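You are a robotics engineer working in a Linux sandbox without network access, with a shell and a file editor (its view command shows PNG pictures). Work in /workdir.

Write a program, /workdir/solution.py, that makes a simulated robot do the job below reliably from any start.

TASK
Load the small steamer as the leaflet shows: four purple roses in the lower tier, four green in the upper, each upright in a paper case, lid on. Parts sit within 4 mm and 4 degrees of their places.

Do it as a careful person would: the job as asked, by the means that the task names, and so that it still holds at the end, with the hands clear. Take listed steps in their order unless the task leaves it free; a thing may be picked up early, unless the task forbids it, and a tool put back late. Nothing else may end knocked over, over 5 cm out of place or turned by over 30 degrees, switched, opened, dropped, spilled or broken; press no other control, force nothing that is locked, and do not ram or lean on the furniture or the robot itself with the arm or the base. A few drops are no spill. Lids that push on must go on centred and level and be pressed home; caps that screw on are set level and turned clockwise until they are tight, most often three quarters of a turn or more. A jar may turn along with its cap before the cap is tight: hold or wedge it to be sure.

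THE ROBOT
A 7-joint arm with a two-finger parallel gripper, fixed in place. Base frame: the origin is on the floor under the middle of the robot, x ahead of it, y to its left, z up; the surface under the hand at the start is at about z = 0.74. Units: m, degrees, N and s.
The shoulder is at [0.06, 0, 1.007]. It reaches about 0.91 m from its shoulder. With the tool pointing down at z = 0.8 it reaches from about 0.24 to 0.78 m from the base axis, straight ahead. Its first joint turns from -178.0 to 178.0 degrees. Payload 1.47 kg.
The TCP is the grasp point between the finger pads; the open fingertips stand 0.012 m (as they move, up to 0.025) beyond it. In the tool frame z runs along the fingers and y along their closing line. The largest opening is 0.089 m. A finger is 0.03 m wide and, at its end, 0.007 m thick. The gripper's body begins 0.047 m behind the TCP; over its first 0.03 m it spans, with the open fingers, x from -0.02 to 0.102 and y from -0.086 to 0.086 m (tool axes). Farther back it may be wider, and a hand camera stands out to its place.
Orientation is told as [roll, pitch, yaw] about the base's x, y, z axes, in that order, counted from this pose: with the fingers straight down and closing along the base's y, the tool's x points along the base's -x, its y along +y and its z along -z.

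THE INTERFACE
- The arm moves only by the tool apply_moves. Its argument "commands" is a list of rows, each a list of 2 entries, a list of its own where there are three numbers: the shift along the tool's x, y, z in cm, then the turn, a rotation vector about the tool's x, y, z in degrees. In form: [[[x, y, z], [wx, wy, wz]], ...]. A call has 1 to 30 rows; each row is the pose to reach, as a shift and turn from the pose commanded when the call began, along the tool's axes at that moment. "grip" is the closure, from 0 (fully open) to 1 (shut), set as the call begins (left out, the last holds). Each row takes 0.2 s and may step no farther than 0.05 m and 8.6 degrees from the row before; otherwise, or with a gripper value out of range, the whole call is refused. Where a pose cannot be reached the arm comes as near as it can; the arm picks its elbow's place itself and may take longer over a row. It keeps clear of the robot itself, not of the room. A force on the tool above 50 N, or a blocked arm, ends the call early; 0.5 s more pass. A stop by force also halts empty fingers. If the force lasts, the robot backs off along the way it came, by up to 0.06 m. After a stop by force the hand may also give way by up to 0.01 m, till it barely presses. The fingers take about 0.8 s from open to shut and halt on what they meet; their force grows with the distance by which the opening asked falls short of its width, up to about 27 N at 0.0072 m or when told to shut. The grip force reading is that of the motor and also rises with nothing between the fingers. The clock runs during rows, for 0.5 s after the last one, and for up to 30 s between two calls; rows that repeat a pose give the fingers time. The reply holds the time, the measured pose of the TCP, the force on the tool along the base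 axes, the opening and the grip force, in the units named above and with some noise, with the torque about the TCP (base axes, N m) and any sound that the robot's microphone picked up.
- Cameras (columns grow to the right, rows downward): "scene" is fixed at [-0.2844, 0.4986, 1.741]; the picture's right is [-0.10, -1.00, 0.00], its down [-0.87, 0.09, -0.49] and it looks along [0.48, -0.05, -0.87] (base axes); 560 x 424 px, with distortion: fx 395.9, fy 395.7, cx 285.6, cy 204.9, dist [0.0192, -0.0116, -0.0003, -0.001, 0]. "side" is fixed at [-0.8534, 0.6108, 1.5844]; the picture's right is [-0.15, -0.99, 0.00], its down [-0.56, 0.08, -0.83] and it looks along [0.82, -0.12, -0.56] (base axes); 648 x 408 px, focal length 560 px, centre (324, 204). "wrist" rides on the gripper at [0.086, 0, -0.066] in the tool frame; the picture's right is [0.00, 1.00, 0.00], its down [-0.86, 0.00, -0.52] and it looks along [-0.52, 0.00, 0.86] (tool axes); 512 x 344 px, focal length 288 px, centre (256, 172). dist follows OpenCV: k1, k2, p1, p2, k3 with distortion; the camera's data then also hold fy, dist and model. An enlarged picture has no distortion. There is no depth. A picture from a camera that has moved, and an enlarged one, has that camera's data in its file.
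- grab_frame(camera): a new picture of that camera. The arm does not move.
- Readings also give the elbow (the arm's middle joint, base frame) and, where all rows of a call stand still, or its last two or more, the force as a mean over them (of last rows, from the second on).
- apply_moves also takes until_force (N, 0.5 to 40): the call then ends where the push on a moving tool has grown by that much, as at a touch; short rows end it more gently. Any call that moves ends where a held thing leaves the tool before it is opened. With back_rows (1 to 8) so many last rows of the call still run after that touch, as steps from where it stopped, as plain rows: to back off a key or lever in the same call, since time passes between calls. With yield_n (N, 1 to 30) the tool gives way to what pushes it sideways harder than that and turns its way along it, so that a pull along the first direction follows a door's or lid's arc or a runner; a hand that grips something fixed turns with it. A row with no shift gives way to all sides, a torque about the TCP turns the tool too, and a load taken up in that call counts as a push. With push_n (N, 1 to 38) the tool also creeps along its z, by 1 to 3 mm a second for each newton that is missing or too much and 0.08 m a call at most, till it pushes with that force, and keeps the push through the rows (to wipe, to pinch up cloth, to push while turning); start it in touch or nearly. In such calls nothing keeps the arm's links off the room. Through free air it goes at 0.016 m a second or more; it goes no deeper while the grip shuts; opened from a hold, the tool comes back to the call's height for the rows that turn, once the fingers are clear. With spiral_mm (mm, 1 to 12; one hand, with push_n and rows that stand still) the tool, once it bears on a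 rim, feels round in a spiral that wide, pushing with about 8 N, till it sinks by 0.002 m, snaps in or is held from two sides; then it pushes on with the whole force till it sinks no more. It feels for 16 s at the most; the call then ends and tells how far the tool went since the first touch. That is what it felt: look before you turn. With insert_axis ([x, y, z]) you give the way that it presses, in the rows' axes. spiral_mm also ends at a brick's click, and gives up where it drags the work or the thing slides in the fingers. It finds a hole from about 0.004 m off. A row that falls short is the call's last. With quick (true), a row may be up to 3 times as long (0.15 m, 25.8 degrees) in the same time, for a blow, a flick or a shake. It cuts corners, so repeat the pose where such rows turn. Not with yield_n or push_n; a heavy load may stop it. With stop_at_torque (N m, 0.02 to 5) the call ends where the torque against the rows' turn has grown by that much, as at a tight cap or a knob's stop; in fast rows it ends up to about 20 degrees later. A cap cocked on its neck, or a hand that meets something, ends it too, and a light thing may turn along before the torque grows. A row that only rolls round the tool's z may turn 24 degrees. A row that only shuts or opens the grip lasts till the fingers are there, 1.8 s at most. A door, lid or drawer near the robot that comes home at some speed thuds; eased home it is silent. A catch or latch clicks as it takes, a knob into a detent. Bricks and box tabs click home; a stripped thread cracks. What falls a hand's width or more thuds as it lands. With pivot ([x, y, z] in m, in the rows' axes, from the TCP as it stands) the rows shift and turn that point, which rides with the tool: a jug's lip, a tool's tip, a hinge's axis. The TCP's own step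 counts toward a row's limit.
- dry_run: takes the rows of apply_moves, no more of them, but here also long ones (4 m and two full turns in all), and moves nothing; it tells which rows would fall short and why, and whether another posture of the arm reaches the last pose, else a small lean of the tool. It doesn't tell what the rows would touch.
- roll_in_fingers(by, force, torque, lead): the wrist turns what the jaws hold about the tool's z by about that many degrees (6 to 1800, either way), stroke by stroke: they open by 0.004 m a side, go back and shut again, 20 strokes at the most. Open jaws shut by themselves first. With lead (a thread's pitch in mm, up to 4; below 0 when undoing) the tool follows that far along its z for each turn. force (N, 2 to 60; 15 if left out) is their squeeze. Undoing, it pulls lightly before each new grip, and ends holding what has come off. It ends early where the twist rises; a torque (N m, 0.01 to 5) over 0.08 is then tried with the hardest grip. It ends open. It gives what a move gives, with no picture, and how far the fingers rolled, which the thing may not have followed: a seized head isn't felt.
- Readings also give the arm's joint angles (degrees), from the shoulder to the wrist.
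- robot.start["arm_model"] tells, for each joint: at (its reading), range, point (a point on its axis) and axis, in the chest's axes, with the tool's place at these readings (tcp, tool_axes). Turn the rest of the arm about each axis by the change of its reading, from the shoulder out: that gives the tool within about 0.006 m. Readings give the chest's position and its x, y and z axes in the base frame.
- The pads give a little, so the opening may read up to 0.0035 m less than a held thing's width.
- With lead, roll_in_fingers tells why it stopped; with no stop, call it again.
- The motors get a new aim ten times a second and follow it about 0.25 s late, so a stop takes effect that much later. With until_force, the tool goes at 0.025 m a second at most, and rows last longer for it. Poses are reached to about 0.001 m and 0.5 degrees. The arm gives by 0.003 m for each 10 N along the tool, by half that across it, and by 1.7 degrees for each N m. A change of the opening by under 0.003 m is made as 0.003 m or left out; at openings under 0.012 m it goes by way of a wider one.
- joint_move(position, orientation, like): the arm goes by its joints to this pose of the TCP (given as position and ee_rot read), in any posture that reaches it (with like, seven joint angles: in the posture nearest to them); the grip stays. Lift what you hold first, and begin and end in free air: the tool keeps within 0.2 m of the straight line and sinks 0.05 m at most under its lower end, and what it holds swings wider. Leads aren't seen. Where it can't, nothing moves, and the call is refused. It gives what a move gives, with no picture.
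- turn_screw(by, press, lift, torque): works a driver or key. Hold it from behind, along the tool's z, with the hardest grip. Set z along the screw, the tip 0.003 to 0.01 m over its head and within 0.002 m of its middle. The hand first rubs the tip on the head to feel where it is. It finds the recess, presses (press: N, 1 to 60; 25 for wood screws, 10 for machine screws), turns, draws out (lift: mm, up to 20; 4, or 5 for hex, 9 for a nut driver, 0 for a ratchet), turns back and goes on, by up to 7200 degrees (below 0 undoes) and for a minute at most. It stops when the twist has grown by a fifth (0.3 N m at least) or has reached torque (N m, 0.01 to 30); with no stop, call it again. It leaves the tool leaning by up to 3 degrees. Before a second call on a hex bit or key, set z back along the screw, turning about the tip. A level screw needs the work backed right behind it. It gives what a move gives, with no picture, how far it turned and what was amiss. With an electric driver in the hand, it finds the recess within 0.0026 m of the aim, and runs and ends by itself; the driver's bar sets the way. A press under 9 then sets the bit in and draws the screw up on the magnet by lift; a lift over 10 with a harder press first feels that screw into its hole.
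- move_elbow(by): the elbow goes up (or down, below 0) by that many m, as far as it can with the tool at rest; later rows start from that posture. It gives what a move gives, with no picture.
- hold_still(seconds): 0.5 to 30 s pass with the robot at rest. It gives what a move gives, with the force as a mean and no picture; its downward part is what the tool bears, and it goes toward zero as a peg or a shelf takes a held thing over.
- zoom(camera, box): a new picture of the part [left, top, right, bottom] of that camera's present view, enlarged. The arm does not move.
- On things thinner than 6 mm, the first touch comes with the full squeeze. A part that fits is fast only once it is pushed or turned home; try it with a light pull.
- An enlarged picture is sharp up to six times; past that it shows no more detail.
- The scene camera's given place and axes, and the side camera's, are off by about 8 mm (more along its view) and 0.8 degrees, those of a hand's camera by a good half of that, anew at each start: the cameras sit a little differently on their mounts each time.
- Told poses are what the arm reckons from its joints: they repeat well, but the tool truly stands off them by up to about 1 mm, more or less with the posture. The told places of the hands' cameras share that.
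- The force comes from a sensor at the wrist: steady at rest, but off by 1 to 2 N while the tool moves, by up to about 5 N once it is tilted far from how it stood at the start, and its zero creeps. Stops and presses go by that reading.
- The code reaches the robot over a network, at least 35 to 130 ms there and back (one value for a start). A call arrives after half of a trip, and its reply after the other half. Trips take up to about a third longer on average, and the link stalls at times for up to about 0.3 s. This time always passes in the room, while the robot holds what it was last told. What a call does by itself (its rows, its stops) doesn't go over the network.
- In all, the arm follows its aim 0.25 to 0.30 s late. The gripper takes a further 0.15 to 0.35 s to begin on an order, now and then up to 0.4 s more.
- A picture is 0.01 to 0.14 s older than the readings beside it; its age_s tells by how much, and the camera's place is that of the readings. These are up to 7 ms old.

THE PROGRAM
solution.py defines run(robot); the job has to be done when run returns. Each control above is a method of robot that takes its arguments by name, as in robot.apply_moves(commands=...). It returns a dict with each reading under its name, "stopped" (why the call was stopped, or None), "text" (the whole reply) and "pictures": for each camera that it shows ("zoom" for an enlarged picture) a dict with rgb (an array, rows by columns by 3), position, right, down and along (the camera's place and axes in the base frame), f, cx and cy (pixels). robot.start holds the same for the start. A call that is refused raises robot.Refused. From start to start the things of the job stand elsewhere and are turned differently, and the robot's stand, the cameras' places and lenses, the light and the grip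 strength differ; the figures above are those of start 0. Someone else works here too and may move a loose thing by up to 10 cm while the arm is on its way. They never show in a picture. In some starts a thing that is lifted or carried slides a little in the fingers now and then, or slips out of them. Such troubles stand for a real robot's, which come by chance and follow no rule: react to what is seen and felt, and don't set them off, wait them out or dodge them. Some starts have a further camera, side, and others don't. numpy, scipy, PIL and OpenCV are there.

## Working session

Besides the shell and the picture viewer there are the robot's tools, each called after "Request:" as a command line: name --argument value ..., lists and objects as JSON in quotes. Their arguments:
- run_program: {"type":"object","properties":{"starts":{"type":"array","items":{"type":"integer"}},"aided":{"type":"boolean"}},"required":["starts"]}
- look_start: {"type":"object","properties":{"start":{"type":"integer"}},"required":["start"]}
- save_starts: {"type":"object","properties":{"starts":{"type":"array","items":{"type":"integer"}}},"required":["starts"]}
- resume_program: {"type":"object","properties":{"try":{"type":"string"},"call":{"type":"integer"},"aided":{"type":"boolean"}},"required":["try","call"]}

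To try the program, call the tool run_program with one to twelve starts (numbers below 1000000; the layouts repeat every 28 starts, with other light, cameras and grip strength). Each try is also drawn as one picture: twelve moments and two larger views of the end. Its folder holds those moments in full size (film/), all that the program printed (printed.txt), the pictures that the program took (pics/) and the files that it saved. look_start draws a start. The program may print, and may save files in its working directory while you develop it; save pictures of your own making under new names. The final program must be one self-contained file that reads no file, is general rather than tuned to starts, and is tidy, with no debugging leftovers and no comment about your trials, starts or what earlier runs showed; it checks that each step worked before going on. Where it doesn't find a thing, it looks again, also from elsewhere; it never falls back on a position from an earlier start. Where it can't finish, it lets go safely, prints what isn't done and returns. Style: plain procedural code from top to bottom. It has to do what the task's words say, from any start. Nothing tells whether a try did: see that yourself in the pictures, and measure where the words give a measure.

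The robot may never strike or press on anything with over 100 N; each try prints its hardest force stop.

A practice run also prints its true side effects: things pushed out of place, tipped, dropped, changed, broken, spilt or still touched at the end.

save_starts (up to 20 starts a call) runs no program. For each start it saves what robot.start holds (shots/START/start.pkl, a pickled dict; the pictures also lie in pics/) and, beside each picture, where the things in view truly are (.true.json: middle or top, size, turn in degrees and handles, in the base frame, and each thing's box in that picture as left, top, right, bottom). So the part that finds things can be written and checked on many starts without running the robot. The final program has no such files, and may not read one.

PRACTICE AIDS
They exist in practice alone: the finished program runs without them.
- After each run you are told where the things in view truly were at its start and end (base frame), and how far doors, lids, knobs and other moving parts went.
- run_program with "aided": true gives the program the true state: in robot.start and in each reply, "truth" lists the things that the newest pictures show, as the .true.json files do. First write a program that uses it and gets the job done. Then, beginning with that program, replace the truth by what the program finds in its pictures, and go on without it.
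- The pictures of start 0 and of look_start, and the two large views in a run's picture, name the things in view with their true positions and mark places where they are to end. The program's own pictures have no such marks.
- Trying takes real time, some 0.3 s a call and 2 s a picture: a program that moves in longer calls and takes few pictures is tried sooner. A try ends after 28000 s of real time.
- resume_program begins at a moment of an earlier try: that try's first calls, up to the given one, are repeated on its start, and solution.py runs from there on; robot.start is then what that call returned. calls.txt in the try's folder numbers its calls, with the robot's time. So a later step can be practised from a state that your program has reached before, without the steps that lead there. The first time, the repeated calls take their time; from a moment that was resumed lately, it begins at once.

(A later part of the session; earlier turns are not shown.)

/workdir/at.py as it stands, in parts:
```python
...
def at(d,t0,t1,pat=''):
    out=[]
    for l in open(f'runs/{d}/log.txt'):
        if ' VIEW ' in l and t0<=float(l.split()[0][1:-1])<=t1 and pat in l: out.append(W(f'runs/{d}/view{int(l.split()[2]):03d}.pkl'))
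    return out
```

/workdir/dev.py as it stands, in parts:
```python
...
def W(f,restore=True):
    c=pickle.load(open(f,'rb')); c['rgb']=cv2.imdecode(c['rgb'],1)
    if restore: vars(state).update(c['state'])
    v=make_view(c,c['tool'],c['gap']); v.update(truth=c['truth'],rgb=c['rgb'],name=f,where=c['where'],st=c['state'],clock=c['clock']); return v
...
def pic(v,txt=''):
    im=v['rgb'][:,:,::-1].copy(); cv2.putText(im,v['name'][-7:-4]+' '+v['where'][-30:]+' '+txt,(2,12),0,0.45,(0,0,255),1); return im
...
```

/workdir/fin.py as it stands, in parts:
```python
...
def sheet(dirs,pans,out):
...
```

```bash
cd /workdir; sed -n 1,330p src/f_job.py
```

```text
# ---------------------------------------------------------------- handling

def others(*things):
    """Everything that the hand has to keep clear of, but for these things."""
    return [other for other in state.things + state.stack + state.inside if not any(other is thing for thing in things)]


def held_pose():
    return state.tool @ state.held["grasp"]


def check_hold(view=None):
    """Make sure that the thing taken up is still between the fingers."""
    if not state.held:
        return
    kind = state.held["kind"]
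    if kind == "case":
        holding = (state.gap > state.asked + 0.0018
                   or match_round(view or look(), kind, held_pose(), 0.012)["score"] > MATCH)
    elif kind in WIDTH:
        holding = colour_map(view or look(), kind, held_pose() @ pose(UP * ROSE_MIDDLE), 0.01, 0.001).max() > 0.6
    else:
        holding = state.gap > {"tier": 0.0012, "lid": 0.015}[kind]
    if not holding:
        thing, state.held = {"kind": kind, "pose": held_pose()}, None
        raise lost(thing, "is not in the hand")
    # A tier that has slid down to the fingertips hangs askew and prises them apart.
    if kind == "tier" and state.gap > 0.0038 and not state.held["sag"]:
        state.held["sag"] = SAG
        raise Trouble("the tier has slid in the fingers")


def check_seat_in_hand(view):
    """Make sure that the held case or rose sits as it was taken. Gives its shift along the pads."""
    check_hold(view)
    kind, expected = state.held["kind"], held_pose()
    seen = match_round(view, kind, expected, 0.005)
    if seen["score"] < 0.75 * MATCH or apart(seen["pose"], expected) > 0.0042:
        raise Trouble("the " + NAMES[kind] + " has slid in the fingers")
    # A rose that has sunk a little looks the same as one that has shifted.
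    return expected[:3, 0] * between(expected, seen["pose"])[0, 3] * (0.75 if kind == "case" else 0.3)


def close_on(thing):
    """Close the fingers and let them come to rest, which takes a while on soft dough.

    A thing that has fallen over is held where it is a little narrower.
    """
    set_gap(CLOSED[thing["kind"]] - 0.0015 * ("slope" in thing))
    for _ in range(4):
        note(state.robot.hold_still(seconds=1.0))
        if thing["kind"] not in COLOURS or (state.squeeze < 2.5 and abs(state.gap - state.asked) < 0.0013):
            break


def grasp(thing, tool, grip):
    """Go down round a thing and close the fingers on it."""
    settle(shifted(tool, UP * (state.tool[2, 3] - tool[2, 3])))
    if lower(tool) > 0.002:
        raise lost(thing, "does not fit between the fingers")
    close_on(thing)
    place = tool @ np.linalg.inv(grip) if thing["kind"] in WIDTH else thing["pose"]
    state.held = {"kind": thing["kind"], "grasp": np.linalg.inv(grip), "from": place, "sag": 0.0}
    state.inside = [other for other in state.inside if other is not thing]
    forget(*(other for other in state.things if apart(other["pose"], thing["pose"]) < 0.015))


def release():
    set_gap(LOOSE[state.held["kind"]])
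    state.held = None
    rise()


def put_down(tool):
    """Set what is held down gently, with the hand at this pose."""
    kind, place = state.held["kind"], tool @ state.held["grasp"]
    if apart(state.tool, tool) > 0.005 or miss(tool)[1] > 20:
        travel(raised(tool, safe_level()))
    lower(tool, 8 if kind == "tier" else 4)
    level = TABLE if place[2, 3] < TABLE + 0.04 else place[2, 3]
    thing = {"kind": kind, "pose": pose([*place[:2, 3], level], yaw_of(place)), "score": 0.0}
    if level == TABLE or kind not in WIDTH:
        state.things.append(thing)
    release()
    return thing


# ---------------------------------------------------------------- tiers and lid

def square_grips(kind):
    """The ways to hold a tier (by a plain wall) or the lid (by its knob), as (cost, tool in its frame)."""
    if kind == "lid":
        return [((tilt / 25) ** 2, hand_pose(UP * 0.052, heading, tilt) @ pose([0, 0, -fingertip(0.03)]))
                for heading, tilt in product(range(0, 360, 15), (0, 8, 15, 22))]
    wall = (WALL_IN + WALL_OUT) / 2
    return [((tilt / 25) ** 2, hand_pose([0, side * wall, HEIGHT[kind] - 0.005], heading, tilt))
            for side, heading, tilt in product((1, -1), (0, 180), (0, 8, 15, 22, 30, 38, 45))]


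def leaned_on_wall(tier, grip):
    """The pinch on a tier's wall, leaned across that wall as far as the arm's reach demands."""
    for lean in sorted(range(-25, 26), key=abs):
        tool = tier @ pose(grip[:3, 3]) @ turn([lean, 0, 0]) @ pose(-grip[:3, 3]) @ grip
        if wrist(tool)[0] < REACH - 0.005:
            break
    return tool


def plan_square(thing, seat):
    """The best grip, the hand's pose for taking the thing, and the seat as the thing is to be turned."""
    kind, plans = thing["kind"], []
    for cost, grip in square_grips(kind):
        tool = within_reach(thing["pose"] @ grip) if kind == "lid" else leaned_on_wall(thing["pose"], grip)
        cost += (step_between(thing["pose"] @ grip, tool)[1] ** 2).sum() / 50
        cost += strain(tool, LOOSE[kind], [other for other in others(thing) if not covers(thing, other)])
        for yaw in range(0, 360, 90 if kind == "lid" else 180):
            turned = seat @ pose([0, 0, 0], yaw)
            plans.append((cost + strain(turned @ grip, LOOSE[kind], []), grip, tool, turned))
    cost, *plan = min(plans, key=lambda plan: plan[0])
    if cost == np.inf:
        raise Trouble("there is no way to take the " + kind)
    return plan


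def take_square(thing, seat):
    """Pick up a tier or the lid. Gives the seat, turned as suits the grip."""
    kind = thing["kind"]
    grip, tool, seat = plan_square(thing, seat)
    travel(shifted(tool, UP * 0.055), LOOSE[kind])
    view = look()
    seen = fit_holes(view, thing["pose"]) if kind == "tier" else fit_edges([view], kind, thing["pose"], 0.006)
    plain = seen["score"] >= 15 if kind == "tier" else prominence([view], kind, seen["pose"]) > 0.05
    if not plain or deviation(thing["pose"], seen["pose"]) > 0.005:
        raise lost(thing, "has moved")
    grasp(thing, seen["pose"] @ between(thing["pose"], tool) if kind == "tier" else tool, grip)
    move(shifted(state.tool, UP * 0.03))
    check_hold()
    return seat


def measure_in_hand():
    """See how the tier or the lid now sits in the fingers: a tier may slide, the lid also turns with its knob."""
    view, expected = look(), held_pose()
    check_hold()
    if state.held["kind"] == "tier":
        seen = fit_holes(view, expected, level=False)
        actual = seen["pose"] if seen["score"] >= 8 and deviation(expected, seen["pose"]) > 0.005 else expected
    else:
        turned = [expected @ pose([0, 0, 0], yaw) for yaw in np.arange(-15, 15.1, 0.5)]
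        seen = fit_edges([view], "lid", turned[edge_scores([view], "lid", turned, 1.2).argmax()], 0.004, 0.01)
        actual = pose(expected[:3, 3] + (seen["pose"] - expected)[:3, 3] * [0.7, 0.7, 1], yaw_of(seen["pose"]))
        if prominence([view], "lid", seen["pose"]) < 0.02 or apart(expected, seen["pose"]) > 0.005:
            raise Trouble("the lid has slid in the fingers")
    state.held["grasp"] = between(state.tool, actual)


def seat_square(seat):
    """Carry the held tier or lid to its seat, set it in, and let go once the seat bears it."""
    thing = {"kind": state.held["kind"], "pose": seat, "score": 0.0}
    travel(shifted(seat, UP * 0.03) @ np.linalg.inv(state.held["grasp"]))
    measure_in_hand()
    tool = seat @ np.linalg.inv(state.held["grasp"])
    settle(shifted(tool, UP * 0.016))
    left = lower(shifted(tool, -UP * 0.001), 5)
    if left > 0.0075:
        raise Trouble("something is in the way on the steamer")
    if not left and not move(shifted(tool, -UP * 0.008), until_force=2):
        raise Trouble("the steamer is not where it was")
    state.things.append(thing)
    release()
    return thing


def measure_on_steamer(thing):
    """Find the exact pose of a tier or the lid on the steamer. Tells whether it has sunk level into its seat."""
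    kind, guess, seat = thing["kind"], thing["pose"], next_seat()
    if kind == "tier":
        seen = fit_holes(look_at(guess[:3, 3] + UP * FLOOR, distance=0.22), guess, level=False)
        plain = seen["score"] >= 20 and seen["pose"][2, 3] > seat[2, 3] - 0.03
    else:
        views = [look_at(guess[:3, 3] + UP * 0.02, heading, tilt=25) for heading in (-45, 45)]
        seen = fit_edges(views, kind, guess, 0.008, 0.012)
        plain = prominence(views, kind, seen["pose"]) > 0.04
    if not plain:
        raise lost(thing, "is not on the steamer")
    level = pose([*seen["pose"][:2, 3], seat[2, 3]], yaw_of(seen["pose"]))
    sunk = deviation(level, seen["pose"]) < 0.0035
    thing["pose"] = level if sunk else seen["pose"]
    # The seat leaves a tier little play: if it sits far off, the whole steamer has shifted.
    if sunk and kind == "tier" and apart(level, seat) > 0.0045:
        follow(level)
    return sunk


def stack_on(thing):
    """Set a tier or the lid on the steamer, and set it anew until it sits level and true."""
    seat = next_seat()
    for tolerance in (0.0021, 0.0025, 0.003, 0.0036):
        seat = take_square(thing, seat)
        thing = seat_square(seat)
        if not measure_on_steamer(thing):
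            seat = shifted(seat, 0.03 * thing["pose"][:3, 2] * [1, 1, 0])
        elif max(apart(thing["pose"], part["pose"]) for part in state.stack) > tolerance:
            seat = shifted(seat, (next_seat() - thing["pose"])[:3, 3] / 2)
        else:
            forget(thing)
            state.stack.append(thing)
            state.inside, state.corrections = [], 0
            return
    raise Trouble("the " + thing["kind"] + " does not sit right")


def measure_pan():
    state.things, state.stack = state.things + state.stack, []
    pan = locate("pan")
    measure(pan)
    forget(pan)
    state.stack = [pan]


def cover(kind):
    """Put a tier or the lid on the steamer: one that lies on it badly, or else one from the table."""
    thing = next((thing for thing in known(kind) if state.stack and covers(state.stack[0], thing)), None)
    if thing:
        measure_on_steamer(thing)
    else:
        (inspect if len(state.stack) > 1 else measure_pan)()
        locate(kind)
        # Taking the tier beside the roses first clears their way to the steamer.
        thing = min(known(kind), key=lambda thing: sum(apart(thing["pose"], rose["pose"]) for rose in known("purple")))
        measure(thing)
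    stack_on(thing)


# ---------------------------------------------------------------- cases and roses

def find_steamer():
    """Look from farther off for the steamer, by the rim of its top tier."""
    top = state.stack[-1]["pose"]
    view = look_at(top[:3, 3], distance=0.38)
    fits = [fit_vessel(view, "tier", spot) for spot in square_spots(view, top[2, 3] + 0.065, 0.084)]
    best = max(fits, key=lambda fit: fit["score"], default=None)
    if best and best["score"] > 0.3:
        follow(best["pose"])


def inspect():
    """Look into the top tier: where it stands, and what stands in it."""
    top = state.stack[-1]["pose"]
    view = look_at(top[:3, 3] + UP * FLOOR, distance=0.22)
    seen = fit_holes(view, top)
    if seen["score"] < 8 or prominence([view], "tier", seen["pose"]) < 0.01:
        find_steamer()
        raise Trouble("the steamer is not where it was")
    follow(seen["pose"])
    state.inside = find_inside(view, seen["pose"])


def slots():
    """The four places in the top tier, the farthest first."""
    places = [on_top(FLOOR) @ pose([x, y, 0]) for x, y in product((SLOT, -SLOT), repeat=2)]
    return sorted(places, key=lambda place: -radius(place[:3, 3]))


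def standing_at(spot, kind):
    """The thing of that kind which stands at a place in the tier, if any."""
    return next((thing for thing in state.inside if thing["kind"] == kind and apart(thing["pose"], spot) < 0.025), None)


def release_spot(kind, spot, grip):
    """Where a thing is let go: a rose a little above its case, so that the fingers clear the rim."""
    lowest = carry_points(grip, hand_points(0.04))[:, 2].min()
    return spot if kind == "case" or spot[2, 3] == TABLE else shifted(spot, UP * (HEIGHT["case"] + 0.001 - lowest))


def plan_round(things, spot):
    """Which of the things to bring to the spot, and how: (thing, grip, taking pose, placing pose), or None."""
    kind = things[0]["kind"]
    around = [other for other in others() if apart(other["pose"], spot) > 0.025 or other["kind"] not in WIDTH]
    endings = []
    for cost, grip in round_grips(kind):
        effort, tool = best_heading(release_spot(kind, spot, grip), grip, LOOSE[kind], around)
        if effort < np.inf:
            endings.append((cost + effort, grip, tool))
    plans = []
    for thing, (cost, grip, placing) in product(things, endings):
        effort, taking = best_heading(thing["pose"], grip, WIDE[kind], others(thing))
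        plans.append((cost + effort - 25 * radius(thing["pose"][:3, 3]), thing, grip, taking, placing))
    cost, *plan = min(plans, key=lambda plan: plan[0], default=[np.inf])
    return plan if cost < np.inf else None


def take_round(thing, grip, tool):
    kind = thing["kind"]
    state.tried.append(tool)
    travel(shifted(tool, UP * 0.045), WIDE[kind])
    view = look()
    seen, case = (match_round(view, sought, thing["pose"], 0.012) for sought in (kind, "case"))
    if seen["score"] < MATCH:
        raise lost(thing, "has moved")
    if kind != "case" and case["score"] > 0.42:
        state.things += [case] if case["pose"][2, 3] == TABLE else []
        raise Trouble("the " + NAMES[kind] + " stands in a paper case")
    tool = shifted(tool, (seen["pose"] - thing["pose"])[:3, 3])
    thing["pose"] = seen["pose"]
    grasp(thing, tool, grip)
    move(shifted(state.tool, UP * 0.03))
    check_seat_in_hand(look())


def set_round(tool):
    """Carry the held case or rose over the tier, aim by the tier's holes and set it down."""
    tier = state.stack[-1]["pose"]
    spot = between(tier, tool @ state.held["grasp"])
    travel(raised(tool, safe_level()))
    view = look()
    offset = check_seat_in_hand(view)
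    seen = fit_holes(view, tier)
    if seen["score"] >= 8:
        tier = seen["pose"]
    tool = shifted(tool, (tier @ spot - tool @ state.held["grasp"])[:3, 3] - offset)
    settle(raised(tool, safe_level() - 0.018))
    if lower(tool, 3) > 0.012:
        raise Trouble("something is in the way in the tier")
    release()


def free_spot():
```

```bash
cd /workdir; sed -n 331,600p src/f_job.py; cat hook.py; cat at.py
```

```text
    """A clear place on the table where something stood before."""
    spots = [{"pose": pose([*seen[:2, 3], TABLE])} for seen in state.seen]
    bare = [spot["pose"] for spot in spots if not any(covers(big, spot) for big in state.stack + known("tier"))]
    return max(bare, key=lambda spot: openness(spot[:3, 3], others()))


def look_closely(thing):
    """Make sure of where a case or a rose is, and of how it lies."""
    thing.pop("slope", None)
    view = look_at(thing["pose"][:3, 3] + UP * 0.02, distance=0.2)
    thing.update(match_any_way(view, thing["kind"], thing["pose"]))
    if thing["score"] < MATCH:
        raise lost(thing, "has moved")


def ways_out(thing):
    """The clear shifts that would bring a case or a rose more into the open, the best first."""
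    place, around, ways = thing["pose"][:3, 3], others(thing), []
    for yaw, length in product(range(0, 360, 15), (0.02, 0.05, 0.09, 0.14)):
        way = length * (state.stack[0]["pose"] @ pose([0, 0, 0], yaw))[:3, 0]
        path = np.linspace(place, place + way, 12)
        clear = all(distance_to(other, path) > min(distance_to(other, [place]), WIDTH[thing["kind"]] / 2) - 0.003
                    for other in around)
        if clear and (place[2] > TABLE or inland(place + way) > 0):
            ways.append((openness(place + way, around) - openness(place, around), way))
    return [way for gain, way in sorted(ways, key=lambda pair: -pair[0]) if gain > 0.001]


def plan_push(thing, way):
    """The hand's pose from which its shut fingers can slide a thing by that shift, or None.

    They go into an upright case, and behind anything else.
    """
    place, ahead, plans = thing["pose"][:3, 3], way / np.linalg.norm(way), []
    for heading, tilt, lean in product(range(0, 360, 90), range(-30, 46, 15), (0, 20, -20, 35, -35)):
        tips = hand_pose(place, np.degrees(np.arctan2(way[1], way[0])) + heading, tilt) @ turn([lean, 0, 0])
        tool = clear_of(place[2] + 0.006, tips @ pose([0, 0, -fingertip(0)]), 0)
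        if thing["kind"] != "case" or "slope" in thing:
            points = carry_points(tool, hand_points(0)) - place
            front = (points[points[:, 2] < HEIGHT[thing["kind"]]] @ ahead).max()
            tool = shifted(tool, -ahead * (front + WIDTH[thing["kind"]] / 2 + 0.007))
        effort = max(strain(shifted(tool, way * share), 0, others(thing)) for share in (0, 0.5, 1))
        plans.append((effort + (tilt / 25) ** 2 + (lean / 25) ** 2, tool))
    cost, tool = min(plans, key=lambda plan: plan[0])
    return tool if cost < np.inf else None


def push_into_open(thing):
    """Slide a case or a rose that the fingers cannot get round toward a place where they can."""
    plans = ((plan_push(thing, way), way) for way in ways_out(thing))
    tool, way = next((plan for plan in plans if plan[0] is not None), (None, None))
    forget(thing)
    if tool is None:
        raise Trouble(f"the {NAMES[thing['kind']]} lies where the hand has no room")
    state.tried.append(tool)
    state.doubts.append(thing)
    travel(raised(tool, safe_level()), 0)
    if lower(tool, 3) < 0.003:
        move(shifted(tool, way), until_force=4)
        move(shifted(state.tool, -0.006 * way / np.linalg.norm(way)))
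    look_again(state.doubts.pop())


def move_to_table(things):
    """Set one of these things on a clear place of the table, or else slide it toward one."""
    plan = plan_round(things, free_spot())
    if plan:
        take_round(*plan[:3])
        put_down(plan[3])
    else:
        look_closely(things[0])
        push_into_open(things[0])


def plan_turning(thing):
    """How to take a fallen case or rose by its body and set it on the table with its top turned up, or None.

    A thing that is upside down gets onto its side, from where a case falls upright. Where the hand cannot turn
    that far, a rose is laid down with its bud toward the robot. Gives the grip and the hand's poses for taking,
    for half the turn and for placing.
    """
    kind, spot, around = thing["kind"], free_spot()[:3, 3], others(thing)
    body = UP * 0.008 if kind == "case" else carry_points(pose(UP * 0.019) @ turn([0, thing["slope"], 0]), UP * -0.0065)
    height, angles = (0.029, (80, 90)) if kind == "case" else (0.016, (0, 70, 80))
    plans = [(np.inf,)]
    for way, tilt, depth in product((1, -1), range(-30, 51, 10), (0.007, 0.002)):
        grip = hand_pose(body, 90 - 90 * way, tilt) @ pose([0, 0, depth - fingertip(WIDTH[kind])])
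        grip = clear_of(0.0015, grip, WIDTH[kind])
        effort, taking = strain(thing["pose"] @ grip, WIDE[kind], around), thing["pose"] @ grip
        if thing["slope"] == 180:
            effort, taking = best_heading(thing["pose"], grip, WIDE[kind], around)
        for angle, yaw in product(angles, range(-180, 180, 15)):
            if effort < np.inf and -35 <= tilt + way * angle <= 60:
                tools = [pose(spot + UP * height, bearing(spot) + yaw) @ turn([0, -by, 0]) @ pose(-body) @ grip
                         for by in (angle / 2, angle)]
                tools = [clear_of(TABLE + 0.002, tool, WIDTH[kind]) for tool in tools]
                cost = effort + 0.004 / depth + max(strain(tool, LOOSE[kind], around) for tool in tools)
                plans.append((cost - (angle / 4 if angle else abs(yaw) / 30), grip, taking, *tools))
    cost, *plan = min(plans, key=lambda plan: plan[0])
    return plan if cost < np.inf else None


def stand_up(thing):
    """Take a close look at a case or a rose that seems to have fallen over, and turn it toward upright."""
    look_closely(thing)
    if "slope" not in thing:
        return
    plan = plan_turning(thing)
    if not plan:
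        return push_into_open(thing)
    grip, taking, turning, placing = plan
    state.tried.append(taking)
    travel(shifted(taking, UP * 0.045), WIDE[thing["kind"]])
    grasp(thing, taking, grip)
    move(shifted(state.tool, UP * 0.03))
    check_hold()
    travel(shifted(turning, UP * 0.015))
    move(shifted(placing, UP * 0.015))
    look_again(put_down(placing))


def bring(kind, spot):
    """Bring a case or a rose to a place in the tier, or else do what makes that possible.

    A rose that has fallen into a case on the table goes in with that case, in place of an empty one.
    """
    locate(kind)
    upright = [thing for thing in known(kind) if "slope" not in thing]
    if not upright:
        return stand_up(known(kind)[0])
    filled = [case for case, rose in product(known("case"), state.things)
              if rose["kind"] in COLOURS and apart(case["pose"], rose["pose"]) < 0.015]
    things = filled if filled and kind == "case" else upright
    plan = plan_round(things, spot)
    if plan:
        take_round(*plan[:3])
        set_round(plan[3])
    else:
        move_to_table([standing_at(spot, "case")] if filled and kind != "case" else things)


def shift_case(case, rose, by):
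    """Move a case in the tier a little, with the rose that may be in it."""
    state.corrections += 1
    around = others(case, rose)
    plans = [(*best_heading(case["pose"], grip, SNUG, around), cost, grip) for cost, grip in round_grips("case")]
    effort, tool, _, grip = min(plans, key=lambda plan: plan[0] + plan[2])
    if effort == np.inf:
        return drag_case(case, rose, by)
    state.tried.append(tool)
    travel(raised(tool, safe_level()), SNUG)
    seen = match_round(look(), "case", case["pose"], 0.005)
    if seen["score"] > MATCH:
        tool = shifted(tool, (seen["pose"] - case["pose"])[:3, 3])
    grasp(case, tool, grip)
    settle(shifted(tool, by + UP * 0.004))
    lower(shifted(tool, by), 3)
    release()


def drag_case(case, rose, by):
    """Slide a case that the fingers cannot get round: by its rose, or with the fingers inside it."""
    gap, depth = (LOOSE[rose["kind"]], HEIGHT["case"] + 0.001) if rose else (0.012, 0.008)
    spot, plans = pose([*(rose or case)["pose"][:2, 3], case["pose"][2, 3] + depth]), []
    for tilt in range(0, 41, 8):
        tips = hand_pose(UP * 0.015 * np.sin(np.radians(tilt)), 0, tilt)
        grip = tips @ pose([0.008 * (tilt > 10), 0, -fingertip(gap)])
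        effort, tool = best_heading(spot, grip, gap, others(case, rose))
        plans.append((effort + (tilt / 15) ** 2, tool))
    effort, tool = min(plans, key=lambda plan: plan[0])
    if effort == np.inf:
        raise Trouble("there is no room to move a paper case in the tier")
    travel(raised(tool, safe_level()), gap)
    if lower(tool, 3) > 0.003:
        raise Trouble("something is in the way in the tier")
    if rose:
        close_on(rose)
        by = by + (case["pose"] - rose["pose"])[:3, 3] * [1, 1, 0]
    move(shifted(tool, by * (1 + (0.003 if rose else 0.005) / np.linalg.norm(by))))
    move(shifted(tool, by))
    set_gap(gap)
    rise()


def do_next_chore(colour):
    """Do what has to be done next in the top tier. Tells whether there was anything."""
    cases, roses = ([standing_at(spot, kind) for spot in slots()] for kind in ("case", colour))
    strays = [thing for thing in state.inside if not any(thing is placed for placed in cases + roses)]
    strays += [rose for case, rose in zip(cases, roses) if rose and not case]
    for thing in state.inside:
        if "slope" in thing:
            stand_up(thing)
            return True
    if strays:
        move_to_table(strays[:1])
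        return True
    tolerance = np.interp(state.corrections, [5, 10], [0.0019, 0.0034])
    for spot, case, rose in zip(slots(), cases, roses):
        if case:
            errors = np.array([(thing["pose"] - spot)[:3, 3] * [1, 1, 0] for thing in (case, rose) if thing])
            if np.linalg.norm(errors, axis=1).max() > tolerance and np.linalg.norm(errors.mean(0)) > tolerance / 2:
                shift_case(case, rose, -errors.mean(0))
                return True
    for spot, case in zip(slots(), cases):
        if not case:
            bring("case", spot)
            return True
    for spot, case, rose in zip(slots(), cases, roses):
        if not rose:
            bring(colour, shifted(spot, 0.5 * (case["pose"] - spot)[:3, 3]))
            return True
    return False


def fill(colour):
    """Put four cases and then four roses into the top tier, and put right what stands amiss."""
    for _ in range(30):
        inspect()
        if not do_next_chore(colour):
            return
    raise Trouble("the tier does not get filled")


# ---------------------------------------------------------------- the job

def recover():
    """Go up, unwind the arm, put back what the hand holds, and look again where something went amiss."""
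    if abs(state.joints[2]) > 70 or abs(state.joints[4]) > 100:
        take_posture()
    if state.held:
        put_down(state.held["from"] @ np.linalg.inv(state.held["grasp"]))
    rise()
    while state.doubts:
        look_again(state.doubts.pop())


def persist(step, *arguments):
    """Carry out a step, starting it anew when something goes wrong. Tells whether it worked."""
    for _ in range(12):
        try:
            recover()
            step(*arguments)
            return True
        except Trouble as trouble:
            print("Setback:", trouble)
    return False


def run(robot):
    vars(state).update(robot=robot, mount=np.eye(4), held=None, things=[], stack=[], inside=[],
                       seen=[], shades=[], doubts=[], tried=[])
    note(robot.start)
    take_posture()
    steps = [("measuring the camera", calibrate), ("finding the things", search, ALL_THINGS),
             ("the lower tier", cover, "tier"), ("the purple roses", fill, "purple"),
             ("the upper tier", cover, "tier"), ("the green roses", fill, "green"), ("the lid", cover, "lid")]
    while steps and persist(*steps[0][1:]):
        steps.pop(0)
    persist(take_posture)
    print("Not done: " + ", ".join(step[0] for step in steps) if steps else "The steamer is loaded.")


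# ---- development only
import pickle as _pk, sys as _sys, time as _time
np.set_printoptions(precision=2, suppress=True, linewidth=200)
_log = []; _out = open('log.txt', 'w'); _dev = SimpleNamespace(clock=0, truth=None, t0=_time.time())
def _say(*a): print(f'[{_dev.clock:.0f}]', *a, file=_out, flush=True)
def _stack():
    f, n = _sys._getframe(2), []
    while f and f.f_code.co_name != 'run':
        if f.f_code.co_name[0] not in '_<' and f.f_code.co_name not in ('persist', 'glide', 'send'): n.append(f.f_code.co_name)
        f = f.f_back
    return '/'.join(n[::-1])
_note = note
def note(reply):
    _dev.clock = reply['clock']; _dev.reply = reply
    if _dev.clock > 2000: raise SystemError('too long')
    return _note(reply)
_send = send
def send(poses, gap=None, **o):
    r = _send(poses, gap, **o)
    _say(_stack(), len(poses), 'p', to_polar(state.tool)[[0, 3]].round(), (to_polar(state.tool)[1:3] * 1000).round(), 'err', ((state.tool - poses[-1])[:3, 3] * 1000).round(1), round(miss(poses[-1])[1], 1), 'gap', state.gap, state.squeeze, 'F', _dev.reply['ft_force'], 'q', np.round(state.joints).astype(int), r or '', _dev.reply.get('sound', _dev.reply.get('sounds', '')))
    return r
def look():
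    r = state.robot.grab_frame(camera="wrist"); p = r["pictures"]["wrist"]
    rec = dict(p, rgb=cv2.imencode('.png', np.asarray(p['rgb']))[1], tool=state.tool, gap=state.gap, truth=r.get('truth'), where=_stack(), clock=_dev.clock,
               state={k: v for k, v in vars(state).items() if k not in ('robot', 'shades')})
    _pk.dump(rec, open(f'view{len(_log):03d}.pkl', 'wb')); _say('VIEW', len(_log), rec['where']); _log.append(1)
    return make_view(p, state.tool, state.gap)
_inspect = inspect
def inspect():
    _inspect()
    print('inside', ' | '.join(' '.join(f"{t['kind'][0]}{t['score']:.2f} {((t['pose']-s)[:2,3]*1000).round(1)}" for t in state.inside if apart(t['pose'], s) < 0.025) for s in slots()), len(state.inside), file=_out, flush=True)
_release = release
def release():
    if _EXTRA and state.held['kind'] in WIDTH:
        k, P = state.held['kind'], held_pose(); S = min(slots(), key=lambda s: apart(s, P))
        a = match_round(look(), k, P, 0.008); set_gap(LOOSE[k]); P2 = P.copy()
        if k != 'case': P2[2, 3] = S[2, 3] + CASE_FLOOR
        b = match_round(look(), k, P2, 0.008)
        _say('RELEASE', k, 'model', ((P - S)[:3, 3] * 1000).round(1), f"before {a['score']:.2f}", ((a['pose'] - S)[:2, 3] * 1000).round(1), f"after {b['score']:.2f}", ((b['pose'] - S)[:2, 3] * 1000).round(1))
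        state.held = None; rise()
    else: _release()
_EXTRA = False
_print = print
def print(*a, **k):
    if 'file' not in k: _print(f'[{_dev.clock:.0f}]', *a, file=_out, flush=True); _print(f'[{_dev.clock:.0f}]', *a)
    else: _print(*a, **k)
_run = run
def run(robot):
    try: _run(robot)
    finally: print('end; real', round(_time.time() - _dev.t0), 'views', len(_log))
def _mm(a): return (np.asarray(a) * 1000).round(1)
def slant_of(m): return np.degrees(np.arccos(min(1.0, abs(m[2, 2]))))
_csih = check_seat_in_hand
def check_seat_in_hand(view):
    s = match_round(view, state.held['kind'], held_pose(), 0.005)
    print('hand', round(s['score'], 2), _mm(between(held_pose(), s['pose'])[:2, 3]), round(slant_of(state.held['grasp'])), file=_out)
    return _csih(view)
_mos = measure_on_steamer
def measure_on_steamer(s):
    seat = s['pose']; r = _mos(s)
    _say('seated', r, s['kind'], _mm(step_between(seat, s['pose'])[0]), step_between(seat, s['pose'])[1], 'from pan', _mm((s['pose'] - state.stack[0]['pose'])[:2, 3]))
    return r
from dev import *
def at(d,t0,t1,pat=''):
    out=[]
    for l in open(f'runs/{d}/log.txt'):
        if ' VIEW ' in l and t0<=float(l.split()[0][1:-1])<=t1 and pat in l: out.append(W(f'runs/{d}/view{int(l.split()[2]):03d}.pkl'))
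    return out
```

```bash
cd /workdir; ls runs | tail -12; cat q.sh; cat dev.py; for s in 1 7 8 9 10; do echo == $s; cat runs/048_start$s/printed.txt | cut -c1-150 | head -60; done
```

```text
047_start0
047_start1
047_start2
047_start3
047_start4
047_start5
048_start1
048_start10
048_start6
048_start7
048_start8
048_start9
#!/bin/bash
awk -v a=$2 -v b=$3 '{t=$1; gsub(/[\[\]]/,"",t); if (t+0>=a && t+0<=b) print}' runs/$1/log.txt | sed 's/fill\/do_next_chore\///; s/bring\/g\///; s/err.*gap/ /; s/F \[[^]]*\]//; s/; the commanded.*//; s/  */ /g' | cut -c1-150
import glob,pickle,json,sys,time,numpy as np,cv2
src=''.join(open(f).read() for f in sorted(glob.glob('/workdir/src/*.py')))
exec(compile(src,'sol','exec'),globals())
np.set_printoptions(precision=2,suppress=True,linewidth=200)
def setm(m):
    state.mount=pose(m[:3])@turn(np.degrees(m[3:6]))
def V(f):
    c=pickle.load(open(f,'rb')); T=pose(c['tp']); T[:3,:3]=c['tR']
    v=make_view(c,T,c['gap']); v['truth']=c['truth']; v['rgb']=c['rgb']; v['name']=f; return v
def white(vs):
    state.white=np.median(np.concatenate([v['colour'][v['grey']>np.median(v['grey'])][::20] for v in vs]),0)
def alltruth(vs):
    d={}
    for v in vs:
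        for t in v['truth'] or []: d[(t['name'],*np.round(t['centre'],2))]=t
    return list(d.values())
KN={'case':'case','purple':'purple','green':'green','tier':'tier','pan':'pan'}
def old():
    for d in sorted(glob.glob('runs/009*')):
        state.mount=pickle.load(open(d+'/M.pk','rb')); vs=[V(f) for f in sorted(glob.glob(d+'/s*.pkl'))]; white(vs); yield d,vs
def W(f,restore=True):
    c=pickle.load(open(f,'rb')); c['rgb']=cv2.imdecode(c['rgb'],1)
    if restore: vars(state).update(c['state'])
    v=make_view(c,c['tool'],c['gap']); v.update(truth=c['truth'],rgb=c['rgb'],name=f,where=c['where'],st=c['state'],clock=c['clock']); return v
def views(d,pat=''):
    for f in sorted(glob.glob(d+'/view*.pkl')):
        if pat in pickle.load(open(f,'rb'))['where']: yield W(f)
def sheet(ims,cols=4,out='v/t.png',scale=1):
    ims=[np.ascontiguousarray(i) for i in ims]; ims+=[0*ims[0]]*(-len(ims)%cols)
    im=np.vstack([np.hstack(ims[i:i+cols]) for i in range(0,len(ims),cols)]); cv2.imwrite(out,cv2.resize(im,None,fx=scale,fy=scale,interpolation=cv2.INTER_AREA))
def pic(v,txt=''):
    im=v['rgb'][:,:,::-1].copy(); cv2.putText(im,v['name'][-7:-4]+' '+v['where'][-30:]+' '+txt,(2,12),0,0.45,(0,0,255),1); return im
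def draw(v,im,P,kind,col=(0,255,0)):
    if kind in WIDTH:
        a=np.linspace(0,6.28,30); r,z=(RIM_RADIUS,RIM_HEIGHT) if kind=='case' else (0.021,0.01)
        cv2.polylines(im,[np.round(project(v,carry_points(P,np.c_[r*np.cos(a),r*np.sin(a),0*a+z]))*16).astype(np.int32)],True,col,1,cv2.LINE_AA,4)
    else:
        for e in project(v,carry_points(P,edges_of(kind))): cv2.line(im,*[tuple(np.round(p*16).astype(int).clip(-30000,30000).tolist()) for p in e],col,1,cv2.LINE_AA,4)
    return im
def slant_of(m): return np.degrees(np.arccos(min(1.0, abs(m[2, 2]))))
== 1
[267] MISCHIEF drop case [128.4  50.1] 41
[268] Setback: the paper case was let fall
[491] MISCHIEF drop purple [-130.5    1.1] 25
[492] Setback: the purple rose was let fall
[537] stand_up purple 90 [-136.  186.    0.]
[569] MISCHIEF drop purple [-115.4  145.4] -31
[570] Setback: the purple rose was let fall
[578] move_to_table purple None [ 29. 107.   0.]
[582] Setback: the purple rose has moved
[587] move_to_table purple None [ 29. 106.   0.]
[591] Setback: the purple rose has moved
[596] move_to_table purple None [ 30. 108.   0.]
[600] Setback: the purple rose has moved
[613] move_to_table purple None [ 32. 107.   0.]
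[619] Setback: the purple rose has moved
[624] move_to_table purple None [ 29. 107.   0.]
[628] Setback: the purple rose has moved
[632] move_to_table purple None [ 28. 106.   0.]
[636] Setback: the purple rose has moved
[647] move_to_table purple None [ 28. 108.   0.]
[652] Setback: the purple rose has moved
[656] move_to_table purple None [ 29. 108.   0.]
[661] Setback: the purple rose has moved
[675] move_to_table purple None [ 31. 107.   0.]
[681] Setback: the purple rose has moved
[687] Not done: the purple roses, the upper tier, the green roses, the lid
[687] end; real 982 views 102
== 7
[78] Setback: the tier has moved
[182] MISCHIEF drop case [161.8 -78.8] 23
[183] Setback: the paper case was let fall
[402] MISCHIEF drop purple [-146.1  -25.2] 0
[403] Setback: the purple rose was let fall
[430] Setback: the purple rose is not in the hand
[470] MISCHIEF drop purple [-99.4 -17.6] 21
[471] Setback: the purple rose was let fall
[556] move_to_table purple None [-143.  -27.    0.]
[560] push_into_open purple None [-143.  -28.    0.]
[588] Setback: the steamer is not where it was
[677] stand_up purple 112 [-326.  110.    0.]
[754] stand_up purple 180 [-200.  -68.    0.]
[809] stand_up purple 90 [-331.  115.    0.]
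[885] Setback: the purple rose is not in the hand
[1044] Setback: the paper case is not in the hand
[1182] stand_up case 180 [114. -69.   0.]
[1185] push_into_open case 180 [115. -68.   0.]
[1185] Setback: the paper case lies where the hand has no room
[1194] stand_up case 180 [114. -65.   0.]
[1197] push_into_open case 180 [115. -68.   0.]
[1197] Setback: the paper case lies where the hand has no room
[1205] stand_up case 180 [115. -66.   0.]
[1208] push_into_open case 180 [114. -69.   0.]
[1208] Setback: the paper case lies where the hand has no room
[1217] stand_up case 180 [115. -66.   0.]
[1220] push_into_open case 180 [115. -69.   0.]
[1220] Setback: the paper case lies where the hand has no room
[1241] stand_up case 180 [114. -66.   0.]
[1244] push_into_open case 180 [115. -68.   0.]
[1244] Setback: the paper case lies where the hand has no room
[1253] stand_up case 180 [115. -66.   0.]
[1256] push_into_open case 180 [114. -68.   0.]
[1256] Setback: the paper case lies where the hand has no room
[1277] stand_up case 180 [115. -67.   0.]
[1280] push_into_open case 180 [115. -68.   0.]
[1280] Setback: the paper case lies where the hand has no room
[1288] stand_up case 180 [115. -67.   0.]
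[1292] push_into_open case 180 [115. -68.   0.]
[1292] Setback: the paper case lies where the hand has no room
[1312] stand_up case 180 [115. -67.   0.]
[1316] push_into_open case 180 [114. -69.   0.]
[1316] Setback: the paper case lies where the hand has no room
[1336] stand_up case 180 [115. -66.   0.]
[1339] push_into_open case 180 [114. -68.   0.]
[1339] Setback: the paper case lies where the hand has no room
[1348] stand_up case 180 [114. -66.   0.]
[1351] push_into_open case 180 [115. -68.   0.]
[1351] Setback: the paper case lies where the hand has no room
[1356] Not done: the green roses, the lid
[1356] end; real 1993 views 186
== 8
[394] MISCHIEF drop purple [-146.    26.1] 39
[395] Setback: the purple rose was let fall
[473] MISCHIEF drop purple [-155.7  163.6] -31
[474] Setback: the purple rose was let fall
[483] stand_up purple 180 [-183.  111.    0.]
[540] stand_up purple 112 [-162.   25.    0.]
[587] stand_up purple 90 [318. 239.   0.]
[684] stand_up purple 90 [-307.  222.    0.]
[734] stand_up purple 90 [321. 244.   0.]
[784] stand_up purple 90 [-306.  229.    0.]
[835] stand_up purple 90 [321. 243.   0.]
[883] stand_up purple 90 [-302.  235.    0.]
[910] Setback: the purple rose is not in the hand
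[916] stand_up purple 90 [-167.  170.    0.]
[962] stand_up purple 90 [-301.  242.    0.]
[1012] stand_up purple 90 [324. 245.   0.]
[1062] stand_up purple 90 [-297.  247.    0.]
[1111] stand_up purple 90 [321. 244.   0.]
[1161] stand_up purple 90 [-294.  254.    0.]
[1210] stand_up purple 90 [318. 241.   0.]
[1400] MISCHIEF drop case [143.3   9.4] 24
[1401] Setback: the paper case was let fall
[1541] stand_up case 180 [193.   0.   0.]
[1635] Setback: the paper case is not in the hand
[1789] MISCHIEF drop green [-148.3   -2.1] 29
[1790] Setback: the green rose was let fall
[1826] MISCHIEF drop green [-136.8  167.4] -30
[1828] Setback: the green rose was let fall
[1835] stand_up green 90 [-463.   87.    0.]
[1944] stand_up green 90 [-158.   37.    0.]
[1946] push_into_open green 90 [-159.   38.    0.]
[1979] stand_up green 112 [-162.   91.    0.]
[2000] end; real 3001 views 196
Traceback (most recent call last):
  File "solution.py", line 1676, in run
    _run2(robot)
    ~~~~~^^^^^^^
  File "solution.py", line 1629, in run
    try: _run(robot)
         ~~~~^^^^^^^
  File "solution.py", line 1575, in run
    while steps and persist(*steps[0][1:]):
                    ~~~~~~~^^^^^^^^^^^^^^^
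  File "solution.py", line 1560, in persist
    step(*arguments)
    ~~~~^^^^^^^^^^^^
  File "solution.py", line 1537, in fill
    if not do_next_chore(colour):
           ~~~~~~~~~~~~~^^^^^^^^
  File "solution.py", line 1528, in do_next_chore
    bring(colour, shifted(spot, 0.5 * (case["pose"] - spot)[:3, 3]))
    ~~~~~^^^^^^^^^^^^^^^^^^^^^^^^^^^^^^^^^^^^^^^^^^^^^^^^^^^^^^^^^^^
  File "solution.py", line 1448, in bring
    return stand_up(known(kind)[0])
  File "solution.py", line 1670, in g
    return f(thing, *a)
== 9
[219] MISCHIEF drop case [143.3 -43.3] 23
[220] Setback: the paper case was let fall
[449] MISCHIEF drop purple [-136.6  -32.5] 29
[450] Setback: the purple rose was let fall
[609] stand_up purple 112 [-383.   17.    0.]
[769] stand_up purple 180 [-382.   12.    0.]
[832] stand_up purple 90 [441. 168.   0.]
[928] Setback: the purple rose has slid in the fingers
[963] Setback: the purple rose has moved
[971] stand_up purple 90 [-264.   63.    0.]
[1051] Setback: the purple rose is not in the hand
[1080] Setback: the purple rose is not in the hand
[1118] MISCHIEF drop purple [146.7  42.3] 50
[1119] Setback: the purple rose was let fall
[1129] stand_up purple 90 [160.  43.   0.]
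[1182] stand_up purple 90 [433. 174.   0.]
[1234] stand_up purple 90 [-263.   70.    0.]
[1285] stand_up purple 90 [435. 170.   0.]
[1338] stand_up purple 90 [-264.   77.    0.]
[1388] stand_up purple 90 [436. 171.   0.]
[1438] stand_up purple 90 [-263.   84.    0.]
[1488] stand_up purple 90 [435. 166.   0.]
[1540] stand_up purple 90 [-259.   91.    0.]
[1592] stand_up purple 90 [439. 174.   0.]
[1678] Setback: the purple rose has slid in the fingers
[1709] Setback: the purple rose is not in the hand
[1735] Setback: the purple rose has slid in the fingers
[1765] Setback: the purple rose is not in the hand
[1921] MISCHIEF drop case [152.4  12.9] -24
[1922] Setback: the paper case was let fall
[1946] Setback: the paper case does not fit between the fingers
[1974] Setback: the paper case does not fit between the fingers
[2000] end; real 2670 views 216
Traceback (most recent call last):
  File "solution.py", line 1676, in run
    _run2(robot)
    ~~~~~^^^^^^^
  File "solution.py", line 1629, in run
    try: _run(robot)
         ~~~~^^^^^^^
  File "solution.py", line 1575, in run
    while steps and persist(*steps[0][1:]):
                    ~~~~~~~^^^^^^^^^^^^^^^
  File "solution.py", line 1560, in persist
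    step(*arguments)
    ~~~~^^^^^^^^^^^^
  File "solution.py", line 1537, in fill
    if not do_next_chore(colour):
           ~~~~~~~~~~~~~^^^^^^^^
  File "solution.py", line 1524, in do_next_chore
    bring("case", spot)
    ~~~~~^^^^^^^^^^^^^^
  File "solution.py", line 1454, in bring
    take_round(*plan[:3])
    ~~~~~~~~~~^^^^^^^^^^^
  File "solution.py", line 1296, in take_round
== 10
[286] MISCHIEF drop case [147.9 -32.5] -24
[287] Setback: the paper case was let fall
[351] Setback: the paper case does not fit between the fingers
[420] Setback: the paper case does not fit between the fingers
[510] MISCHIEF drop purple [-157.   -54.7] 21
[511] Setback: the purple rose was let fall
[546] MISCHIEF drop purple [-113.9  -29.3] -21
[548] Setback: the purple rose was let fall
[567] Setback: the purple rose has moved
[691] stand_up purple 180 [-136.  -66.    0.]
[747] stand_up purple 112 [-210. -105.    0.]
[842] stand_up purple 90 [-294.  250.    0.]
[1076] MISCHIEF drop case [106.9  33.3] 24
[1077] Setback: the paper case was let fall
[1193] move_to_table case None [127. -24.   0.]
[1198] push_into_open case None [129. -22.   0.]
[1383] end; real 1878 views 177
Traceback (most recent call last):
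  File "solution.py", line 1679, in locate
    try: return _locate(kind)
                ~~~~~~~^^^^^^
  File "solution.py", line 919, in locate
    raise Trouble("no " + NAMES[kind] + " is to be seen")
<run_path>.Trouble: no paper case is to be seen

During handling of the above exception, another exception occurred:

Traceback (most recent call last):
  File "solution.py", line 1676, in run
    _run2(robot)
    ~~~~~^^^^^^^
  File "solution.py", line 1629, in run
    try: _run(robot)
         ~~~~^^^^^^^
  File "solution.py", line 1575, in run
    while steps and persist(*steps[0][1:]):
                    ~~~~~~~^^^^^^^^^^^^^^^
  File "solution.py", line 1560, in persist
    step(*arguments)
    ~~~~^^^^^^^^^^^^
  File "solution.py", line 1537, in fill
    if not do_next_chore(colour):
           ~~~~~~~~~~~~~^^^^^^^^
  File "solution.py", line 1524, in do_next_chore
    bring("case", spot)
    ~~~~~^^^^^^^^^^^^^^
  File "solution.py", line 1445, in bring
    locate(kind)
    ~~~~~~^^^^^^
  File "solution.py", line 1680, in locate
    except Trouble: raise SystemError("not found " + kind)
                    ^^^^^^^^^^^^^^^^^^^^^^^^^^^^^^^^^^^^^^
SystemError: not found case
```

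```bash
cd /workdir; ./q.sh 048_start7 500 600 | cut -c1-230
```

```text
[500] bring/set_round/set_round/travel/rise/move 12 p [21. -0.] [585. 919.] 0.0396 0.5 q [ 30 18 -10 106 4 47 -2] 
[504] bring/set_round/set_round/travel/move 17 p [ 37. -36.] [732. 919.] 0.0396 0.5 q [ 42 57 -10 42 2 74 36] 
[504] VIEW 60 bring/set_round/set_round
[506] bring/set_round/set_round/settle/move 6 p [ 37. -36.] [732. 900.] 0.0396 0.8 q [ 43 55 -10 48 2 69 37] 
[509] bring/set_round/set_round/lower/move 8 p [ 37. -36.] [732. 852.] 0.0396 0.8 q [ 43 57 -10 52 2 64 37] 
[510] bring/set_round/set_round/lower/move 3 p [ 37. -37.] [732. 849.] 0.0396 0.4 q [ 44 56 -10 54 2 61 38] 
[512] bring/set_round/set_round/release/release/set_gap 1 p [ 37. -37.] [732. 849.] 0.0485 0.0 q [ 44 56 -10 54 2 61 38] 
[514] bring/set_round/set_round/release/release/rise/move 7 p [ 37. -37.] [732. 912.] 0.0485 0.0 q [ 43 55 -10 46 2 70 37] 
[516] fill/inspect/inspect/look_at/travel/move 10 p [39. 0.] [664. 928.] 0.0884 0.1 q [ 41 24 -2 101 2 31 -2] 
[516] VIEW 61 fill/inspect/inspect/look_at
[519] shift_case/travel/move 9 p [ 37. -36.] [727. 902.] 0.0624 0.1 q [ 48 48 -14 62 1 59 38] 
[519] VIEW 62 shift_case
[523] shift_case/grasp/lower/move 7 p [ 37. -36.] [727. 837.] 0.0624 0.0 q [ 47 52 -13 66 1 51 39] 
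[524] shift_case/grasp/lower/move 3 p [ 37. -36.] [728. 834.] 0.0624 0.1 q [ 47 52 -13 66 1 51 39] 
[526] shift_case/grasp/close_on/set_gap 1 p [ 37. -36.] [728. 834.] 0.0541 9.4 q [ 47 53 -13 65 1 52 39] 
[528] shift_case/settle/move 3 p [ 37. -37.] [728. 838.] 0.0541 9.2 q [ 47 52 -13 65 1 51 39] 
[530] shift_case/lower/move 2 p [ 37. -37.] [728. 837.] 0.0541 9.4 q [ 48 52 -13 66 1 51 39] 
[531] shift_case/lower/move 3 p [ 37. -37.] [728. 835.] 0.0541 9.6 q [ 47 53 -13 65 1 51 39] 
[532] shift_case/release/release/set_gap 1 p [ 37. -37.] [729. 835.] 0.0591 0.0 q [ 47 53 -13 64 1 52 39] 
[534] shift_case/release/release/rise/move 7 p [ 37. -36.] [728. 910.] 0.0591 0.0 q [ 47 49 -13 59 0 62 38] 
[536] fill/inspect/inspect/look_at/travel/move 9 p [39. -1.] [664. 927.] 0.0888 0.0 q [ 40 24 -1 102 1 30 0] 
[536] VIEW 63 fill/inspect/inspect/look_at
[539] shift_case/travel/move 8 p [ 37. -30.] [729. 904.] 0.062 0.1 q [ 56 40 -21 85 -9 31 43] 
[539] VIEW 64 shift_case
[542] shift_case/grasp/lower/move 7 p [ 37. -30.] [730. 838.] 0.062 0.1 q [ 57 46 -22 87 -8 24 44] 
[544] shift_case/grasp/lower/move 3 p [ 37. -31.] [730. 835.] 0.062 0.1 q [ 57 46 -23 86 -7 24 45] 
[545] shift_case/grasp/close_on/set_gap 1 p [ 37. -31.] [730. 836.] 0.0528 6.6 q [ 57 46 -23 86 -7 24 45] 
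[548] shift_case/settle/move 4 p [ 37. -30.] [730. 839.] 0.0528 6.4 q [ 57 46 -23 86 -7 24 44] 
[549] shift_case/lower/move 2 p [ 37. -30.] [731. 838.] 0.0528 6.3 q [ 57 46 -22 86 -7 24 44] 
[550] shift_case/lower/move 3 p [ 37. -30.] [730. 836.] 0.0528 6.7 q [ 57 46 -23 86 -7 24 44] 
[551] shift_case/release/release/set_gap 1 p [ 37. -30.] [730. 837.] 0.0591 0.1 q [ 57 46 -23 86 -7 24 44] 
[553] shift_case/release/release/rise/move 7 p [ 37. -30.] [730. 912.] 0.0591 0.1 q [ 57 40 -23 84 -8 32 42] 
[556] fill/inspect/inspect/look_at/travel/move 8 p [39. 0.] [663. 928.] 0.0888 0.1 q [ 41 24 -2 102 1 30 -1] 
[556] VIEW 65 fill/inspect/inspect/look_at
[556] move_to_table purple None [-143. -27. 0.]
[560] move_to_table/look_closely/look_at/travel/move 9 p [29. 0.] [722. 902.] 0.0888 0.0 q [32 37 -4 86 4 32 -3] 
[560] VIEW 66 move_to_table/look_closely/look_at
[560] push_into_open purple None [-143. -28. 0.]
[563] move_to_table/g/push_into_open/travel/move 9 p [29. 27.] [803. 917.] 0.0 17.8 q [ 7 60 30 57 21 41 -52] 
[569] move_to_table/g/push_into_open/lower/move 9 p [29. 26.] [803. 778.] 0.0 17.6 q [ 7 74 32 54 22 33 -61] 
[571] move_to_table/g/push_into_open/lower/move 3 p [29. 27.] [802. 774.] 0.0 18.0 q [ 7 74 33 54 22 32 -62] 
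[577] move_to_table/g/push_into_open/move 9 p [26. 30.] [671. 774.] 0.0 18.3 q [-18 56 45 100 33 17 -81] 
[578] move_to_table/g/push_into_open/move 3 p [26. 30.] [677. 774.] 0.0 17.9 q [-17 56 44 98 32 18 -80] 
[581] move_to_table/g/push_into_open/look_again/look_at/travel/rise/move 9 p [26. 30.] [677. 915.] 0.0 18.4 q [-19 38 45 100 32 29 -68] 
[583] move_to_table/g/push_into_open/look_again/look_at/travel/move 9 p [29. 0.] [712. 939.] 0.0888 0.0 q [30 30 -1 94 1 26 -1] 
[583] VIEW 67 move_to_table/g/push_into_open/look_again/look_at
[586] fill/inspect/inspect/look_at/travel/move 9 p [39. -1.] [664. 927.] 0.0888 0.0 q [ 37 24 2 102 -2 29 2] 
[586] VIEW 68 fill/inspect/inspect/look_at
[588] fill/inspect/inspect/find_steamer/look_at/travel/move 9 p [39. -0.] [ 652. 1069.] 0.0888 0.1 q [36 12 3 98 -1 40 1] 
[588] VIEW 69 fill/inspect/inspect/find_steamer/look_at
[588] Setback: the steamer is not where it was
[592] fill/inspect/inspect/look_at/travel/move 9 p [40. 0.] [653. 927.] 0.0888 0.0 q [ 37 22 4 105 -3 28 2] 
[592] VIEW 70 fill/inspect/inspect/look_at
[595] bring/take_round/travel/move 11 p [28. 55.] [658. 904.] 0.0541 0.1 q [-12 35 38 99 32 37 -89] 
```

```bash
cd /workdir; cat > t1.py <<'E'
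from at import *
vs=[W(f'runs/048_start7/view{k:03d}.pkl') for k in (65,66,67,68)]
vs+=at('048_start1',575,602)[:4]
sheet([pic(v) for v in vs],4,scale=0.9)
E
python t1.py
```

```text
(no output)
```

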